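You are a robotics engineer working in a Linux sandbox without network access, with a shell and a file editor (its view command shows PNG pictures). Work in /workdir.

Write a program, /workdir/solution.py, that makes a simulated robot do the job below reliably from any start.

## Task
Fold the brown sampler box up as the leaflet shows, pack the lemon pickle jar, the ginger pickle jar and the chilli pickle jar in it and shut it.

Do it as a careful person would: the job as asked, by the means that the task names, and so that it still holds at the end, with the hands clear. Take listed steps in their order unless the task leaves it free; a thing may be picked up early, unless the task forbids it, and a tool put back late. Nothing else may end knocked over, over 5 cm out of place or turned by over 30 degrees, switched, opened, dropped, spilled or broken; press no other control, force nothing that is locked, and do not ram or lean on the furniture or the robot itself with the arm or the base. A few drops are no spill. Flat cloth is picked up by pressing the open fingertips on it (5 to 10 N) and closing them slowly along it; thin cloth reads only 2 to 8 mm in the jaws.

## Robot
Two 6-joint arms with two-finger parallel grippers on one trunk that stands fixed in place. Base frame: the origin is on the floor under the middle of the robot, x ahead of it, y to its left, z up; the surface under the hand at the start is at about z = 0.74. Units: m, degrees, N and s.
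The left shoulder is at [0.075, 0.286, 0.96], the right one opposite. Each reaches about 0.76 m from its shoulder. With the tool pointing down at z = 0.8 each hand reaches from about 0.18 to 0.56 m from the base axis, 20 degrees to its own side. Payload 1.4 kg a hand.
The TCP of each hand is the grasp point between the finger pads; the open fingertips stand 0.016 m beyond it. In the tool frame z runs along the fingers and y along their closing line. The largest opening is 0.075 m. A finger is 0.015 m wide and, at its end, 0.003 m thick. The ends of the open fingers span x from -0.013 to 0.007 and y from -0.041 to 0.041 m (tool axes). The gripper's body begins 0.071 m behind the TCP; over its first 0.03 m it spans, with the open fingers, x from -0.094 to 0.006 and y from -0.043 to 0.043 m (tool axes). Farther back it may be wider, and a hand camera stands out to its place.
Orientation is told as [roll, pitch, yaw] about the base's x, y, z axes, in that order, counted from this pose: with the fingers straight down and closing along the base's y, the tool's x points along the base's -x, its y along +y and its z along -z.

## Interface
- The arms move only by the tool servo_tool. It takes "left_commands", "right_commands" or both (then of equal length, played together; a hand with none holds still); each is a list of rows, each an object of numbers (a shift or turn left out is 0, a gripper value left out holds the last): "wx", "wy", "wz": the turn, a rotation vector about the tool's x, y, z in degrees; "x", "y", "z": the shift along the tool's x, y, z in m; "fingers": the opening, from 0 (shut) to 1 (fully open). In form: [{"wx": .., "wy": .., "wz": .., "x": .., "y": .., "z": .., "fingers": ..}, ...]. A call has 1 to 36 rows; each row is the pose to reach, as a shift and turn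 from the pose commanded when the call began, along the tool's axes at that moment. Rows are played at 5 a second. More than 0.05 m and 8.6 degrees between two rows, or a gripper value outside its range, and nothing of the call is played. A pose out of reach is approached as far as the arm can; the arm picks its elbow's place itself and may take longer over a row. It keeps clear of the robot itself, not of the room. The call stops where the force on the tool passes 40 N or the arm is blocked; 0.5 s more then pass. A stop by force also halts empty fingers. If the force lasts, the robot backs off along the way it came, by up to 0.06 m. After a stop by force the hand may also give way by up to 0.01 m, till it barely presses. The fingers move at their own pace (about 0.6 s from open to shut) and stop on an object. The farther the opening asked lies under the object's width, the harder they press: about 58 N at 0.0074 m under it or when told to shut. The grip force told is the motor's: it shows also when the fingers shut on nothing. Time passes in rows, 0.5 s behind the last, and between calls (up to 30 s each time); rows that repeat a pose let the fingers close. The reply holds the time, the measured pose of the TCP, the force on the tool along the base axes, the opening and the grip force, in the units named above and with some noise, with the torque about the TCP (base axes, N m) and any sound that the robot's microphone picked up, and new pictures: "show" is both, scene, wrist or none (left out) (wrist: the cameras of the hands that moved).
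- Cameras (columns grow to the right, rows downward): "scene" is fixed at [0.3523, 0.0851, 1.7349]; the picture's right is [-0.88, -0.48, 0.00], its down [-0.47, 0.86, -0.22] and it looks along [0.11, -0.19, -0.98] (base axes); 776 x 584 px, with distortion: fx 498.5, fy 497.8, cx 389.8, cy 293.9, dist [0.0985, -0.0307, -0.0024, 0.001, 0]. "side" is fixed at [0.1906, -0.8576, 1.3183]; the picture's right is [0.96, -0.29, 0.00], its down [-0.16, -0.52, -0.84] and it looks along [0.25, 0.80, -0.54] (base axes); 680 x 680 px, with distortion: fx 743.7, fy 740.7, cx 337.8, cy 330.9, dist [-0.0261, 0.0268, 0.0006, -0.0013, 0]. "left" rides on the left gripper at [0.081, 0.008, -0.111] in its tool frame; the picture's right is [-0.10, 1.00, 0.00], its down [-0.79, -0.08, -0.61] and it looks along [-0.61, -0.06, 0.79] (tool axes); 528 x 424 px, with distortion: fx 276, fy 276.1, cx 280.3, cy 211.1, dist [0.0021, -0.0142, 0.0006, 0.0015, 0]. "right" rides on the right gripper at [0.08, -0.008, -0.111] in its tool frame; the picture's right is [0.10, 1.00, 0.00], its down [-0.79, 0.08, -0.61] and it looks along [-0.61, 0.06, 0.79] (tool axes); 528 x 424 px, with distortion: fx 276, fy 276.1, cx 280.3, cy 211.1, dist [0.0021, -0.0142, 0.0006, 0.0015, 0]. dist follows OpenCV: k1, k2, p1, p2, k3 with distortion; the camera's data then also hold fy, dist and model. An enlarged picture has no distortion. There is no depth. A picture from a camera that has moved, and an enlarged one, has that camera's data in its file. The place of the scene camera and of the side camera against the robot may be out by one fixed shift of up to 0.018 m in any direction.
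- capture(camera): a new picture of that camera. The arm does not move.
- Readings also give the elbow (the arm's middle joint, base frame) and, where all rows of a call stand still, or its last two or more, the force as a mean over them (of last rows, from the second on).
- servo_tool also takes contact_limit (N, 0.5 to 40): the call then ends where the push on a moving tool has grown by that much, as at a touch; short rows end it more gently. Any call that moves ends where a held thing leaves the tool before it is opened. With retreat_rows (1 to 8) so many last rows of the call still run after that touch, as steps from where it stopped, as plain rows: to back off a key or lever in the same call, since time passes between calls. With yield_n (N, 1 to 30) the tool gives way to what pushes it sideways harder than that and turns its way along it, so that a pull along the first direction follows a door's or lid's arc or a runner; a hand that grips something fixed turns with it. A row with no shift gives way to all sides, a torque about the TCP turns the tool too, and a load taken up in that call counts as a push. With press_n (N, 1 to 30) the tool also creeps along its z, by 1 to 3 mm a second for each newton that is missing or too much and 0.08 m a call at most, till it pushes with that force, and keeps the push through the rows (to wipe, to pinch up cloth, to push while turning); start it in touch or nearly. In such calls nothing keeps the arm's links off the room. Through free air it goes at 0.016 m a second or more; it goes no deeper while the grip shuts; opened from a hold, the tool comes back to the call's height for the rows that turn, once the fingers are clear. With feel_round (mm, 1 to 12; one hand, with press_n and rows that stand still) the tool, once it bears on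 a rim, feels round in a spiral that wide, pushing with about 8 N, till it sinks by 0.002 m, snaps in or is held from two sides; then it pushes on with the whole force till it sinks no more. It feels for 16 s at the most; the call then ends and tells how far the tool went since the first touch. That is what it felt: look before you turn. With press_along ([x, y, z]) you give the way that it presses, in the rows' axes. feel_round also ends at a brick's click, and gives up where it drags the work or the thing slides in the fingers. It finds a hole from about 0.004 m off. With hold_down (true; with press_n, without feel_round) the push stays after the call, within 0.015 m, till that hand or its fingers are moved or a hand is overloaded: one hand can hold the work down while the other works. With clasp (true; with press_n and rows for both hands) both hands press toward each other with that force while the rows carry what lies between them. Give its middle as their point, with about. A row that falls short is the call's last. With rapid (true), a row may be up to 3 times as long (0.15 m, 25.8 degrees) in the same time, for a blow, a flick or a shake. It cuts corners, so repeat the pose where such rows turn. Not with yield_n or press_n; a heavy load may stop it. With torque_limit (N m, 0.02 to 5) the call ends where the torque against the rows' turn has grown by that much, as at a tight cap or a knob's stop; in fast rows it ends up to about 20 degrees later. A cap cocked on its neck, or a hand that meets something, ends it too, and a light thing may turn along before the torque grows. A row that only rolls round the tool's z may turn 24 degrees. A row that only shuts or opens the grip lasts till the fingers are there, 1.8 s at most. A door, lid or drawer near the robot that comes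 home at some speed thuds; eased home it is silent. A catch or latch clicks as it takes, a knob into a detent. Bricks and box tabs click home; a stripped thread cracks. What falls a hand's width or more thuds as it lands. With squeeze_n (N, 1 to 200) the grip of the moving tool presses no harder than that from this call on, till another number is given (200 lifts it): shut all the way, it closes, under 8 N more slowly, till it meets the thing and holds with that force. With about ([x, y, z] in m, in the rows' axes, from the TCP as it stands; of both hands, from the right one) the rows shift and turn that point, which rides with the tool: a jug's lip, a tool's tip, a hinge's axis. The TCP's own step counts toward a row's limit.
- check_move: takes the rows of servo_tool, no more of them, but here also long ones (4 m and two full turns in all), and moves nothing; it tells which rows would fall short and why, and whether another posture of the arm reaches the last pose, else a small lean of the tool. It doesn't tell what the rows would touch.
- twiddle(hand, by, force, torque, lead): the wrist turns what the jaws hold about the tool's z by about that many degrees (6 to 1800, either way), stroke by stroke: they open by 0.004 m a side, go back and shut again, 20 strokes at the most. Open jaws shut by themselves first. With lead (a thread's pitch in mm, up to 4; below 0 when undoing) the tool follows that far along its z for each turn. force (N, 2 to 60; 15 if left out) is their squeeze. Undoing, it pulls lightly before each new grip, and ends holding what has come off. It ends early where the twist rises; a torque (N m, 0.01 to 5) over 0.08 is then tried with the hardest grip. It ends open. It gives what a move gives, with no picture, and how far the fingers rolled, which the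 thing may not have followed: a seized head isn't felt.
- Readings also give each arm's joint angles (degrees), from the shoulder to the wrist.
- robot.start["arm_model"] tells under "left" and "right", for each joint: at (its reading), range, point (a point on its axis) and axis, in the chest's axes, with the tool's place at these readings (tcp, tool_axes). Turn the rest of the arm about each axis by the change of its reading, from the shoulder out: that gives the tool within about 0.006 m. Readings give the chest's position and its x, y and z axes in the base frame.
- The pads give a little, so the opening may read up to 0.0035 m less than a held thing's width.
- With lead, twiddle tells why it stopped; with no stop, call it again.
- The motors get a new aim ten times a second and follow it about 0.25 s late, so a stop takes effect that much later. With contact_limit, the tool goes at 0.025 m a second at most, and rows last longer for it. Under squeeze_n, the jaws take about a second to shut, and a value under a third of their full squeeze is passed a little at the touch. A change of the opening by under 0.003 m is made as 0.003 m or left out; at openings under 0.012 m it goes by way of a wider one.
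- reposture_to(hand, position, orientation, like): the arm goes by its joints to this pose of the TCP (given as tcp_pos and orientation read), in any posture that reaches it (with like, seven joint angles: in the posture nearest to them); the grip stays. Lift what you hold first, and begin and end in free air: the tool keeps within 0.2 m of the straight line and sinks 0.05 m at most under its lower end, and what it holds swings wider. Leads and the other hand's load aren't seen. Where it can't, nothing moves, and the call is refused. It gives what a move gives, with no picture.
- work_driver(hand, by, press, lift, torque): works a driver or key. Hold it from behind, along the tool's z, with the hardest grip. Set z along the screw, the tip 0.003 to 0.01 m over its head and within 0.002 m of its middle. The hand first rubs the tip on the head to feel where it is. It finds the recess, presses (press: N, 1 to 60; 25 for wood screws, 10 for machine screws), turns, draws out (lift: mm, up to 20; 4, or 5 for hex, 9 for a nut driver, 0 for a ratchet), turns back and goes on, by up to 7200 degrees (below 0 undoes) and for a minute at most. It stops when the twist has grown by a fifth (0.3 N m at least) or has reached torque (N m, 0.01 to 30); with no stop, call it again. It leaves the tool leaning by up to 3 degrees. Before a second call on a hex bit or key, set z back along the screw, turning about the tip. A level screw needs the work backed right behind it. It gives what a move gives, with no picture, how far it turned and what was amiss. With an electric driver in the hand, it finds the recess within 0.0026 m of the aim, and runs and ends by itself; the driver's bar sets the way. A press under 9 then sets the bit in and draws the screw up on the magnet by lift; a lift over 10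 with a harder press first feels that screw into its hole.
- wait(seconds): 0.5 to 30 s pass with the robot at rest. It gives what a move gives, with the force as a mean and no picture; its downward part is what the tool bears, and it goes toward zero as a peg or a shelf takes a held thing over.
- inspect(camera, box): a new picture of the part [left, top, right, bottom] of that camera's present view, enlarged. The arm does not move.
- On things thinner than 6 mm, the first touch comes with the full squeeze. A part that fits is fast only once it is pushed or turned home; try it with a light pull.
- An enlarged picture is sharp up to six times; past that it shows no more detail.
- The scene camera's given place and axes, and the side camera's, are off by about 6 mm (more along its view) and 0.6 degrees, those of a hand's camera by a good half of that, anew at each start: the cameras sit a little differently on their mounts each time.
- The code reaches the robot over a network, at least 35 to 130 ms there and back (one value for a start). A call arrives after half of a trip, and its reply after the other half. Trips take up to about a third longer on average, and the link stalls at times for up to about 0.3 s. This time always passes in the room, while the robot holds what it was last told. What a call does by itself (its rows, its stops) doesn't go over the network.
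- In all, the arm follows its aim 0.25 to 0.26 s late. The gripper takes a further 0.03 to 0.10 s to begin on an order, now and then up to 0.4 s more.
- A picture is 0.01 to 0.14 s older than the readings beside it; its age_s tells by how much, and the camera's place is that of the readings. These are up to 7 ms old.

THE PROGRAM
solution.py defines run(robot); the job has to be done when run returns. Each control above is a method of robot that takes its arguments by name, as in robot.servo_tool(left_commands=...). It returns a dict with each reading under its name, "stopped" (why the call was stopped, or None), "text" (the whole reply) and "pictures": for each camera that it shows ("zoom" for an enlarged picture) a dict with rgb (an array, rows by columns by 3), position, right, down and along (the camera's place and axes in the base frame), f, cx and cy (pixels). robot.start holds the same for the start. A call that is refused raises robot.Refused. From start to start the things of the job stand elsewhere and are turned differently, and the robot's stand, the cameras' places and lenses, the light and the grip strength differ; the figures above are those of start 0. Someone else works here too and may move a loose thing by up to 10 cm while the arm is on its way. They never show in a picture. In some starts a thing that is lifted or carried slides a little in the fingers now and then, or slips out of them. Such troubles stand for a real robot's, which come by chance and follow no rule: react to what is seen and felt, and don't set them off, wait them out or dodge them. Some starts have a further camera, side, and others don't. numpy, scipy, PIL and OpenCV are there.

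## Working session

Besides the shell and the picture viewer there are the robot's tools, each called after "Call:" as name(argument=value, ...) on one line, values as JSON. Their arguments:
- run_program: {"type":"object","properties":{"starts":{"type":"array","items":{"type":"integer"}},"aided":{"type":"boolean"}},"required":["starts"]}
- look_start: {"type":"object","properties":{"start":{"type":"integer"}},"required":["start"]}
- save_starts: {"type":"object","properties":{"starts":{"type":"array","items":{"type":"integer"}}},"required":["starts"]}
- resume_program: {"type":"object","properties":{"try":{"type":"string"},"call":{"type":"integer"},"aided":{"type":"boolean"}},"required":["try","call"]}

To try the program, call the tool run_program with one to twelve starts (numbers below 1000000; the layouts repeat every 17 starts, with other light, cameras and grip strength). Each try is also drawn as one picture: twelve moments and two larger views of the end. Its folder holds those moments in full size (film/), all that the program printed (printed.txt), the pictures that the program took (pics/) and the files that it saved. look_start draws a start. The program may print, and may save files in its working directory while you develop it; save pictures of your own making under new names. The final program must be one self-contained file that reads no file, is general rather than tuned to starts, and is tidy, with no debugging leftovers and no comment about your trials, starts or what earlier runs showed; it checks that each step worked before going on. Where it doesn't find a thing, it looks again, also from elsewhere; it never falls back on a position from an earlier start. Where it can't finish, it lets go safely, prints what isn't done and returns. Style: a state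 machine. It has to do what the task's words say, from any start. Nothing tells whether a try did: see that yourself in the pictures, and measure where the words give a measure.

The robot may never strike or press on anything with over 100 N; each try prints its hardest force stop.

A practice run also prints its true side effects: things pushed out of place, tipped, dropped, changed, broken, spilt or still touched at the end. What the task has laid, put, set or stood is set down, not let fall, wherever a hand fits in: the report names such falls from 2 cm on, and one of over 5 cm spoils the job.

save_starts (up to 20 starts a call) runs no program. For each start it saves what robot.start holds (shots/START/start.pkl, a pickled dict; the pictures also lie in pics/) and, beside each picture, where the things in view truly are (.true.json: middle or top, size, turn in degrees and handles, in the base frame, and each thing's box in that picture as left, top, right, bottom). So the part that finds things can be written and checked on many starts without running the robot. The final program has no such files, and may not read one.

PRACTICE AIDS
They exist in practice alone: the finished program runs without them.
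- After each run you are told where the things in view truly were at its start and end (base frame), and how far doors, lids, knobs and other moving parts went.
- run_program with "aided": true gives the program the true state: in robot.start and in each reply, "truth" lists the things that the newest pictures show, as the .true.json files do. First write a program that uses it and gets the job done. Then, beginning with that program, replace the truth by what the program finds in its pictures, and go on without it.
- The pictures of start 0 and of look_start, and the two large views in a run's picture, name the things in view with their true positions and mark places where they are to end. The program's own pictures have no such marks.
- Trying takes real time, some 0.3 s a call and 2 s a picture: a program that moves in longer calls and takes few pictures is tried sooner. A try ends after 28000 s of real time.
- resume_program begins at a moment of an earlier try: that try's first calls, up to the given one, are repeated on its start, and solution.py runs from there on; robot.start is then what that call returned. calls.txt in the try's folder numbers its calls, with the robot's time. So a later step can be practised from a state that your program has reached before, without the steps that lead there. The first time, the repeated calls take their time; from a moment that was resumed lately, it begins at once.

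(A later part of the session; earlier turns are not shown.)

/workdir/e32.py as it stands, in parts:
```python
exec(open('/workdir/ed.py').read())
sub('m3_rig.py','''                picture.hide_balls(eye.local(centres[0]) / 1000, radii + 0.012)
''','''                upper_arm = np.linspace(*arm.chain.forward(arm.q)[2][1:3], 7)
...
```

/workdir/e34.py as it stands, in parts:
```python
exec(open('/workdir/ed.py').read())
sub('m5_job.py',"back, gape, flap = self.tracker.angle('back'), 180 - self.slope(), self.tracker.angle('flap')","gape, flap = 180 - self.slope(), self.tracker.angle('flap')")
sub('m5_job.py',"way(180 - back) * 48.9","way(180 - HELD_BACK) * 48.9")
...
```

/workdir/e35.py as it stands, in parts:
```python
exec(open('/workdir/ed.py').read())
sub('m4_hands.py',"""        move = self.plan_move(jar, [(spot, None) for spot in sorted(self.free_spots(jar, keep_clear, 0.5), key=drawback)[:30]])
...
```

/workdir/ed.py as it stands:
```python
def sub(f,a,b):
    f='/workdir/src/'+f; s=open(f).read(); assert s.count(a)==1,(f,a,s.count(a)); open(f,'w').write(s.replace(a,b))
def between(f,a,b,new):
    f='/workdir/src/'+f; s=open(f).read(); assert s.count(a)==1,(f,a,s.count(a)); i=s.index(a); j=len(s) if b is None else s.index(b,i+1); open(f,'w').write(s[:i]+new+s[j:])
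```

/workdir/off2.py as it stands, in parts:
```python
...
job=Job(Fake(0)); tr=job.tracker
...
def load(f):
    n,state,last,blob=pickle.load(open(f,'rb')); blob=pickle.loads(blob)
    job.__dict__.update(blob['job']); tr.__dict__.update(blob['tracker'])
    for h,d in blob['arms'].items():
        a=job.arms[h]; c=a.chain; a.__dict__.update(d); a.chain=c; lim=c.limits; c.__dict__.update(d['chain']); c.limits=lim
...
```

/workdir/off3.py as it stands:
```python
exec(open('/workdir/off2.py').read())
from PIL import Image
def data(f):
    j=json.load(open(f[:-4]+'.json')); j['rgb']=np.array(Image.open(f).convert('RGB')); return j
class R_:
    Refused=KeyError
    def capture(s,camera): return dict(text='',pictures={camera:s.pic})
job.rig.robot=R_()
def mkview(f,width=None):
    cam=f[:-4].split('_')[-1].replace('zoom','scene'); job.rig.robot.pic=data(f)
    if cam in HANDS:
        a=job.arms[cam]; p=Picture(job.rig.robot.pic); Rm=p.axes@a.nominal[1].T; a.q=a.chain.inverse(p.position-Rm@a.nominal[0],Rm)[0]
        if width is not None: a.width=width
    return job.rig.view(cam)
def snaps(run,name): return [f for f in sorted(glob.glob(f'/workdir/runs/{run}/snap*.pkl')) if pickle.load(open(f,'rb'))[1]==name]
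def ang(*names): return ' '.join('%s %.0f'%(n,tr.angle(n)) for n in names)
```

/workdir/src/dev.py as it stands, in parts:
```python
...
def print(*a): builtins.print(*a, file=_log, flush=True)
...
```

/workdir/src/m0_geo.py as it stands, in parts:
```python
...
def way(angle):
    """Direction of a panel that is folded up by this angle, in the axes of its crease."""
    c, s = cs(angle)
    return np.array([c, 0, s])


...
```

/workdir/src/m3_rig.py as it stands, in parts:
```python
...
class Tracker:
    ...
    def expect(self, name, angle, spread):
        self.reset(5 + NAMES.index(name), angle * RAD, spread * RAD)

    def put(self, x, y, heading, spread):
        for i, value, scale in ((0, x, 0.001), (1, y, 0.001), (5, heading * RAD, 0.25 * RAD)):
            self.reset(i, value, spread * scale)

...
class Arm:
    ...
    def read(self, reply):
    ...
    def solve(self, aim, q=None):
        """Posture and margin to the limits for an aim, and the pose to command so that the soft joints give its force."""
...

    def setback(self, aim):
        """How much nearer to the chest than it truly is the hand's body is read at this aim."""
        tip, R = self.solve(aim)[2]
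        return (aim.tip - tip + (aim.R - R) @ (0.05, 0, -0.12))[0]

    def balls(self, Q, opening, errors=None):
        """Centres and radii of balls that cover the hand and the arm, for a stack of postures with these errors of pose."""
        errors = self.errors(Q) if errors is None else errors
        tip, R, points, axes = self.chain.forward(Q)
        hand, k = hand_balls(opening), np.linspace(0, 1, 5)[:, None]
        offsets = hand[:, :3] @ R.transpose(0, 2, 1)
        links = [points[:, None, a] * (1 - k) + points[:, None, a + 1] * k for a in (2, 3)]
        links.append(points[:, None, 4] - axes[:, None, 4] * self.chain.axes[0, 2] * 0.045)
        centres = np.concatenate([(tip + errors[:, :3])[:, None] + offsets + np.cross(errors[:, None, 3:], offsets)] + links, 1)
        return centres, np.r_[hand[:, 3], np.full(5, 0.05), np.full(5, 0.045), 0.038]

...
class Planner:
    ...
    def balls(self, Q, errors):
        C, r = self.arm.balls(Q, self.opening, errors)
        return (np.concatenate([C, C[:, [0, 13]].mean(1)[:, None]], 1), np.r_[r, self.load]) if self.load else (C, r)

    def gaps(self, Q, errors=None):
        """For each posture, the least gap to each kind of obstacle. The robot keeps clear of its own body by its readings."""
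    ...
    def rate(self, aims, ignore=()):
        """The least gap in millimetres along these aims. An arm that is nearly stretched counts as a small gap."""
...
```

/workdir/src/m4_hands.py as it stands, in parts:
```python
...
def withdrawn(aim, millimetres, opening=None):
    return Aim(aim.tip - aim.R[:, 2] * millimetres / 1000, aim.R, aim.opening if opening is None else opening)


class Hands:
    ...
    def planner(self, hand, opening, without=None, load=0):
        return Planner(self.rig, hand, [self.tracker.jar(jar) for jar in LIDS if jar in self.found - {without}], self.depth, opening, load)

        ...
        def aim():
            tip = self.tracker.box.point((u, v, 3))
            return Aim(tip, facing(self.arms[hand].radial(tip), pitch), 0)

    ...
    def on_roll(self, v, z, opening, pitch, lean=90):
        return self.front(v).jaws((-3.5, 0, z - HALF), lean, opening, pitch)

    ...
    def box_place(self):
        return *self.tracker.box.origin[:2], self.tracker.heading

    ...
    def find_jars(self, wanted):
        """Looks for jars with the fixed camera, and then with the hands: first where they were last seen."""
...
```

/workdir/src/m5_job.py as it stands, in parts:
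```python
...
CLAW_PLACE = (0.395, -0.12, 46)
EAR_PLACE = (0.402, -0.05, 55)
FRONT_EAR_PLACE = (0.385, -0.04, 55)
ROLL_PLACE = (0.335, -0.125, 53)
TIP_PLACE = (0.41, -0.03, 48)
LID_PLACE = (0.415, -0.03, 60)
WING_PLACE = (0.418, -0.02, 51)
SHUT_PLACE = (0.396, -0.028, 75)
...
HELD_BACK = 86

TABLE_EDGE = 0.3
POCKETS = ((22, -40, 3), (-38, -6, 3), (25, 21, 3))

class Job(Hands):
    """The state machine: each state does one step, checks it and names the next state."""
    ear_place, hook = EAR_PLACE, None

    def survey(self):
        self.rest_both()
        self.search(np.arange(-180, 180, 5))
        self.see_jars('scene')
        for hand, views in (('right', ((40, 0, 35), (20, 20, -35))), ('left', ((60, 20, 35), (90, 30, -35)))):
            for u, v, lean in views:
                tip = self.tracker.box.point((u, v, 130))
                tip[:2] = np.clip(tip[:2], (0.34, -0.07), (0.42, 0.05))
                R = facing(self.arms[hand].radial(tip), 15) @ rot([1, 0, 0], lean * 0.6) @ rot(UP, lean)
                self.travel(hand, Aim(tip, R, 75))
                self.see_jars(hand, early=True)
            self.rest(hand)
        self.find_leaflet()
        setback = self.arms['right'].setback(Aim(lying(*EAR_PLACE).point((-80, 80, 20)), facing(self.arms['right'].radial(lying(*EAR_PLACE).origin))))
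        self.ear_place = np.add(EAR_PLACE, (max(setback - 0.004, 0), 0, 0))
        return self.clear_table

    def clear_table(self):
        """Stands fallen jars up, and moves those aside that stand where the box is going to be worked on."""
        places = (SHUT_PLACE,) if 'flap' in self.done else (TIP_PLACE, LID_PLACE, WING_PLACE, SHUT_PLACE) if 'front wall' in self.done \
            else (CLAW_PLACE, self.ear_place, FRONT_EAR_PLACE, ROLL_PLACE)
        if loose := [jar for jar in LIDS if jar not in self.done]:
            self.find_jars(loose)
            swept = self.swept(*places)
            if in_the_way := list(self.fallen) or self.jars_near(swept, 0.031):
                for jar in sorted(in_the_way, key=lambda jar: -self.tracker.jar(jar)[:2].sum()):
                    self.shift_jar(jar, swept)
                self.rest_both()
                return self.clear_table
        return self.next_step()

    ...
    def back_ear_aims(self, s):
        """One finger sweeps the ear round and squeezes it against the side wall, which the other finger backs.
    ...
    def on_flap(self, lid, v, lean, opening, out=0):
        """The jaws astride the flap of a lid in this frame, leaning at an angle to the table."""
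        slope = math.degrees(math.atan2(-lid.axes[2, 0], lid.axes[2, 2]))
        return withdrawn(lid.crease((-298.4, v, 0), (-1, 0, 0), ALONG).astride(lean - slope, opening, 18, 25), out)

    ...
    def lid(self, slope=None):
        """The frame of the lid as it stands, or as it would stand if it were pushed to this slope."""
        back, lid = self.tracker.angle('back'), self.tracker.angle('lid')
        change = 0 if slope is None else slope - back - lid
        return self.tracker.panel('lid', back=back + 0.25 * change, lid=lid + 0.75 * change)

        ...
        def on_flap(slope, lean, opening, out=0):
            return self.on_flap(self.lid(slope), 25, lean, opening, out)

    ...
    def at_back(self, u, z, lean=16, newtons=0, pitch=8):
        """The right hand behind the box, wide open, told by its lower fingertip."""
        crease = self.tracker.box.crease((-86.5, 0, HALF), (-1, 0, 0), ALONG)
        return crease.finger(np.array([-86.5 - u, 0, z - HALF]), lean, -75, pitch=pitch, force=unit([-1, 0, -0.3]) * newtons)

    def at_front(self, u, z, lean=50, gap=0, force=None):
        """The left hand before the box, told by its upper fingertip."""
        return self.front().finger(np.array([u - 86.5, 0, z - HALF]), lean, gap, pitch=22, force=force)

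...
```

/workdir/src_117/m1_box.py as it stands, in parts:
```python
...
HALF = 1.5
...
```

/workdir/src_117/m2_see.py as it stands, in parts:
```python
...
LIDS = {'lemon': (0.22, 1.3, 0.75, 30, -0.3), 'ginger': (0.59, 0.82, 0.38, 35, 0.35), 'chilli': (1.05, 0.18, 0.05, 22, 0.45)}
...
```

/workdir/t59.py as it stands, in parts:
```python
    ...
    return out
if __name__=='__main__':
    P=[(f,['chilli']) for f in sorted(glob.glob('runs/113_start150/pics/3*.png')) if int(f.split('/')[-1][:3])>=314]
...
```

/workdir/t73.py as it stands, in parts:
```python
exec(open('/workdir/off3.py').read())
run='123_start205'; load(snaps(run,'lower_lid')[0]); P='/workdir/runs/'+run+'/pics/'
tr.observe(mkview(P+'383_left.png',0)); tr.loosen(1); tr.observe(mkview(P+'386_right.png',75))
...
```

```bash
cd /workdir && cat > t74.py <<'E'
exec(open('/workdir/off3.py').read())
def astride(gape, flap, clear=0, lower=None):
    edge = (-86.5, 0, HALF) + way(180 - HELD_BACK) * 48.9 + way(gape) * 163
    upper = edge - way(gape) * 22 + way(gape + 90) * (HALF + clear)
    u, _, z = upper - (lower or edge + way(gape - flap) * 21 + way(gape - flap + 90) * (HALF + clear))
    return job.at_front(upper[0], upper[2], math.degrees(math.atan2(-u, z)), math.hypot(u, z))
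def G(h,aim,kinds):
    q,m,_=job.arms[h].solve(aim); g=job.planner(h,aim.opening or 0).gaps(q[None]); return '%s'%'/'.join('%.0f'%(g[k][0]*1000) for k in kinds)+('' if m>5 else '(m%.0f)'%m)
def report():
    s=job; out='  R leaf/chest:'
    for n,a in (('low',s.at_back(-290,40,35,0,15)),('210',s.at_back(-210,25,26)),('180',s.at_back(-180,11,19)),('160',s.at_back(-160,11)),('140',s.at_back(-140,11))): out+=' %s %s'%(n,G('right',a,('leaflet','chest')))
    out+=' flapend '+G('right',s.on_flap(s.lid(22),25,160,0),('leaflet','chest'))+' flapbeg '+G('right',s.on_flap(s.lid(70),25,62,70,55),('leaflet','chest'))
    out+='\n  L wall:'
    for n,a in (('135,60',s.at_front(135,60)),('135,90',s.at_front(135,90)),('wd',withdrawn(astride(25,66,12),45)),('wd50',withdrawn(astride(25,50,12),45)),('20',astride(20,118)),('0',astride(0,90,0,(112,0,41))),('insp',s.at_front(115,120,60,60))): out+=' %s %s'%(n,G('left',a,('wall',)))
    return out
if __name__=='__main__':
  for run,k,place in (('123_start206',0,(.399,-.039,80)),('123_start218',0,(.401,-.028,80)),('123_start219',0,(.394,-.021,74)),('123_start219',1,(.402,-.012,73)),('123_start219',2,(.409,-.003,73)),('123_start216',0,(.396,-.028,76))):
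    load(snaps(run,'lower_lid')[k]); print(run,np.array(job.box_place())*(1000,1000,1),'depth',round(job.depth,3)); tr.put(*place,1); tr.expect('back',16,1); tr.expect('lid',42,1); print(report())
E
python3 t74.py; grep -n "box(" runs/123_start219/log.txt | tail -5 | sed 's/\[.*\]//' | cut -c1-150; grep -n "box(" runs/123_start218/log.txt | tail -4 | sed 's/\[.*\]//' | cut -c1-150;  grep -n "box(" runs/123_start206/log.txt | tail -4 | sed 's/\[.*\]//' | cut -c1-150; python3 - <<'E'
import pickle,numpy as np
l=pickle.load(open('/workdir/leaf.pkl','rb')); print(l if len(str(l))<1500 else str(l)[:1500])
E
```

```text
123_start206 [401. -33.  79.] depth 0.732
  R leaf/chest: low -24/37 210 -36/60 180 -41/63 160 -30/65 140 -8/69 flapend 100/22 flapbeg 189/134
  L wall: 135,60 44 135,90 44 wd 200 wd50 216 20 135 0 167 insp 63
123_start218 [400. -31.  79.] depth 0.767
  R leaf/chest: low -24/43 210 -11/66 180 -8/70 160 9/72 140 34/76 flapend 130/31 flapbeg 211/133
  L wall: 135,60 67 135,90 66 wd 216 wd50 231 20 160 0 183 insp 86
123_start219 [390. -29.  73.] depth 0.716
  R leaf/chest: low 66/2 210 58/30 180 62/34 160 79/38 140 90/43 flapend 177/4 flapbeg 269/130
  L wall: 135,60 4 135,90 3 wd 175 wd50 192 20 101 0 142 insp 24
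123_start219 [396. -24.  72.] depth 0.716
  R leaf/chest: low 75/2 210 69/31 180 76/37 160 86/41 140 92/46 flapend 180/9 flapbeg 273/132
  L wall: 135,60 -16 135,90 -16 wd 162 wd50 179 20 82 0 130 insp 4
123_start219 [401. -16.  72.] depth 0.716
  R leaf/chest: low 78/10 210 75/39 180 82/43 160 86/48 140 91/53 flapend 179/16(m5) flapbeg 272/132
  L wall: 135,60 -28 135,90 -28 wd 151 wd50 168 20 70 0 118 insp -7
123_start216 [395. -29.  75.] depth 0.772
  R leaf/chest: low 52/14 210 48/42 180 51/47 160 67/51 140 86/56 flapend 171/16 flapbeg 261/133
  L wall: 135,60 50 135,90 49 wd 220 wd50 236 20 145 0 187 insp 69
74:  a103 SR flap:2135 0:21.9/0.83 lid=36+0 fla=64+3 box(390 -30 74 t1)
89:  a130 LS lower_lid:2198 0:22.4/0.81  bac=86+2 lid=70-0 fla=64-2 box(394 -21 74 t0) err(-1 -0 -0.1)
91:  a132 LS tuck_flap:2217 0:25.4/0.67  bac=56+5 lid=58-5 fla=49+21 FBea=88-0 Fwi=93-5 Nwi=90+6 box(397 -24 72 t0)
100:  a141 LS lower_lid:2198 0:19.4/0.72  bac=86+2 lid=70+0 fla=49+2 NBea=90+2 box(401 -17 72 t0)
117:  a150 LS lower_lid:2198 0:14.7/0.71  bac=84+0 lid=68+3 fla=49+1 box(409 -3 73 t0) err(1 1 -0.4)
75:  a97 SR squeeze_wing:2111 0:21.4/0.79 Fwi=95-2 box(416 -18 54 t0)
77:  a99 SL carry<flap:2124 0:27.0/0.70 bac=20+1 box(400 -28 79 t0)
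94:  a129 R approach<lower_lid:2189 0:11.0/0.99 box(399 -34 80 t0) err(0 2 -1.3)
96:  a130 LS lower_lid:2198 0:25.0/0.82  bac=84+1 lid=69+1 fla=69+1 NBea=90-2 box(403 -20 80 t0) err(1 -2 -0.5)
70:  a80 SR squeeze_wing:2111 0:20.2/0.85 FBea=89-0 Nwi=91-3 box(425 -25 57 t0)
74:  a87 SR squeeze_wing:2111 0:20.4/0.82 lid=47-4 Fwi=95+3 box(417 -24 54 t0)
76:  a89 SL carry<flap:2124 0:23.2/0.77 bac=22+3 box(400 -34 79 t1)
93:  a120 R approach<lower_lid:2189 0:10.4/0.96 fla=68+1 Fwi=95-1 box(399 -39 80 t0)
{0: (np.float64(0.5800000000000001), np.float64(-0.383), np.float64(-38.0)), 1: (np.float64(0.5800000000000001), np.float64(-0.353), np.float64(-54.0)), 2: (np.float64(0.37300000000000005), np.float64(-0.38599999999999995), np.float64(-34.0)), 3: (np.float64(0.619), np.float64(-0.32899999999999996), np.float64(-50.0)), 4: (np.float64(0.40900000000000003), np.float64(-0.413), np.float64(-45.0)), 5: (np.float64(0.48400000000000004), np.float64(-0.33799999999999997), np.float64(-26.0)), 6: (np.float64(0.3721681246352501), np.float64(-0.41841711867694303), -47), 7: (np.float64(0.532), np.float64(-0.299), np.float64(-50.0)), 8: (np.float64(0.5606074333388579), np.float64(-0.3352610368361478), -57), 9: (np.float64(0.5778571063068358), np.float64(-0.30885528514663946), -59), 10: (np.float64(0.5723201612282722), np.float64(-0.23089598294272154), -62), 11: (np.float64(0.5503201612282722), np.float64(-0.26289598294272154), -62), 12: (np.float64(0.47993690692927027), np.float64(-0.36517165028021237), -39), 13: (np.float64(0.6292610368361478), np.float64(-0.32260743333885794), -33), 14: (np.float64(0.40917165028021235), np.float64(-0.39893690692927025), -51), 15: (np.float64(0.425514708427504), np.float64(-0.440328320825772), -36), 16: (np.float64(0.552328320825772), np.float64(-0.255514708427504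), -54)}
```

```bash
cd /workdir && cat > /tmp/p.py <<'E'
exec(open('/workdir/ed.py').read())
between('m3_rig.py', "    def setback(self, aim):", "    def balls(self, Q, opening, errors=None):", "")
between('m5_job.py', "        setback = self.arms['right']", "        return self.clear_table", "")
sub('m5_job.py', "    ear_place, hook = EAR_PLACE, None\n", "    ear_place, flap_place, shut_place, hook = EAR_PLACE, SHUT_PLACE, SHUT_PLACE, None\n")
between('m5_job.py', "    def clear_table(self):", "            if in_the_way :=", '''    def room_at(self, place, poses, **creases):
        """The least gap to the room and the robot's body in these poses, if the box lay at this place with these creases."""
        before = self.tracker.state
        self.tracker.put(*place, 1)
        for crease, angle in creases.items():
            self.tracker.expect(crease, angle, 1)
        room = min(self.planner(hand, aim.opening).rate([aim], ignore=('table', 'card', 'jar', 'arm', 'elbow')) for hand, aim in poses())
        self.tracker.state = before
        return room

    def roomy_place(self, usual, poses, **creases):
        """Shifts and turns a working place, step by step, until these poses have enough room there."""
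        place, room = usual, self.room_at(usual, poses, **creases)
        for _ in range(7):
            if room < ENOUGH_ROOM:
                near = [np.add(place, step) for step in np.vstack([PLACE_STEPS, -PLACE_STEPS])]
                room, place = max([(room, place)] + [(self.room_at(other, poses, **creases), other) for other in near], key=lambda option: option[0])
        return place

    def shutting_poses(self):
        return [('right', self.at_back(-210, 25, 26)), ('right', self.at_back(-180, 11, 19)), ('left', self.at_front(147, 90))]

    def choose_places(self):
        self.ear_place = self.roomy_place(EAR_PLACE, lambda: [('right', aim) for aim in self.back_ear_aims(1)[2:12:3]], **{'near wall': 80})
        self.flap_place = self.roomy_place(SHUT_PLACE, lambda: [('right', self.on_flap(self.lid(22), 25, 160, 0)), ('left', self.on_roll(10, 12, 9, 35))], back=16, lid=42)
        self.shut_place = self.roomy_place(SHUT_PLACE, self.shutting_poses)

    def clear_table(self):
        """Stands fallen jars up, and moves those aside that stand where the box is going to be worked on."""
        if loose := [jar for jar in LIDS if jar not in self.done]:
            self.find_jars(loose)
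            self.choose_places()
            places = (CLAW_PLACE, self.ear_place, FRONT_EAR_PLACE, ROLL_PLACE) if 'front wall' not in self.done \\
                else (TIP_PLACE, LID_PLACE, WING_PLACE, self.flap_place, self.shut_place) if 'flap' not in self.done else (self.shut_place,)
            swept = self.swept(*places)
''')
sub('m5_job.py', "TABLE_EDGE = 0.3\n", "# The gap in millimetres that the hands should have at a working place, and the steps by which a place is changed to get it.\nENOUGH_ROOM = 16\nPLACE_STEPS = np.array([(0.006, 0, 0), (0, 0.006, 0), (0, 0, 1.5), (0, -0.006, -1.5), (0.006, 0, -1.5)])\n\nTABLE_EDGE = 0.3\n")
E
python3 /tmp/p.py; cat > t75.py <<'E'
exec(open('/workdir/off3.py').read())
import time
seen=set()
for run in sorted(glob.glob('/workdir/runs/123_*'))+sorted(glob.glob('/workdir/runs/118_*')):
    run=run.split('/')[-1]; L=int(run.split('start')[1])%17; f=snaps(run,'claw_wall')
    if not f or L in seen: continue
    seen.add(L); load(f[0]); t=time.time(); s=job; job.choose_places(); t=time.time()-t
    P=(lambda: [('right', aim) for aim in s.back_ear_aims(1)[2:12:3]],{'near wall':80}),(lambda: [('right', s.on_flap(s.lid(22), 25, 160, 0)), ('left', s.on_roll(10, 12, 9, 35))],dict(back=16,lid=42)),(s.shutting_poses,{})
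    print('L%d d%.3f'%(L,s.depth),' | '.join('%s %.0f>%.0f'%(np.multiply(p,(1000,1000,1)),s.room_at(u,ps,**c),s.room_at(p,ps,**c)) for p,u,(ps,c) in zip((s.ear_place,s.flap_place,s.shut_place),(EAR_PLACE,SHUT_PLACE,SHUT_PLACE),P)),'%.1fs'%t,flush=True)
E
python3 t75.py
```

```text
L1 d0.716 [402. -50.  55.] 16>16 | [402. -28.  75.] 12>18 | [384. -28.  78.] 5>23 0.5s
L2 d0.732 [408. -50.  55.] 11>16 | [408. -28.  75.] 8>21 | [378. -28.  75.] 5>17 1.2s
L9 d0.815 [408. -50.  55.] 13>18 | [408. -28.  75.] 9>21 | [396. -28.  75.] 31>31 0.5s
L11 d0.862 [414. -50.  55.] 11>21 | [408. -28.  75.] 6>18 | [396.  -4.  74.] -23>17 1.8s
L12 d0.772 [402. -50.  55.] 16>16 | [402. -28.  75.] 13>19 | [396. -28.  75.] 34>34 0.2s
L14 d0.767 [408. -50.  55.] 15>20 | [402. -28.  75.] 13>19 | [396. -28.  75.] 22>22 0.4s
L15 d0.716 [408. -50.  55.] 11>16 | [408. -28.  75.] 8>20 | [384. -28.  78.] -2>16 0.9s
L16 d0.848 [438. -50.  55.] -14>16 | [426. -28.  75.] -13>18 | [396. -16.  76.] 15>22 3.5s
L0 d0.777 [408. -50.  55.] 15>20 | [408. -28.  75.] 10>22 | [396. -28.  75.] 35>35 0.5s
L3 d0.805 [402. -50.  55.] 16>16 | [402. -28.  75.] 13>19 | [396. -28.  75.] 37>37 0.2s
L4 d0.764 [402. -50.  55.] 16>16 | [402. -28.  75.] 13>19 | [396. -28.  75.] 32>32 0.2s
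L6 d0.716 [402. -50.  55.] 16>16 | [402. -28.  75.] 13>19 | [360. -28.  76.] -18>8 1.4s
L7 d0.711 [408. -50.  55.] 14>19 | [408. -28.  75.] 8>20 | [384. -28.  78.] -1>17 1.5s
L13 d0.720 [402. -50.  55.] 16>16 | [408. -28.  75.] 6>18 | [390. -28.  76.] 11>20 0.8s
```

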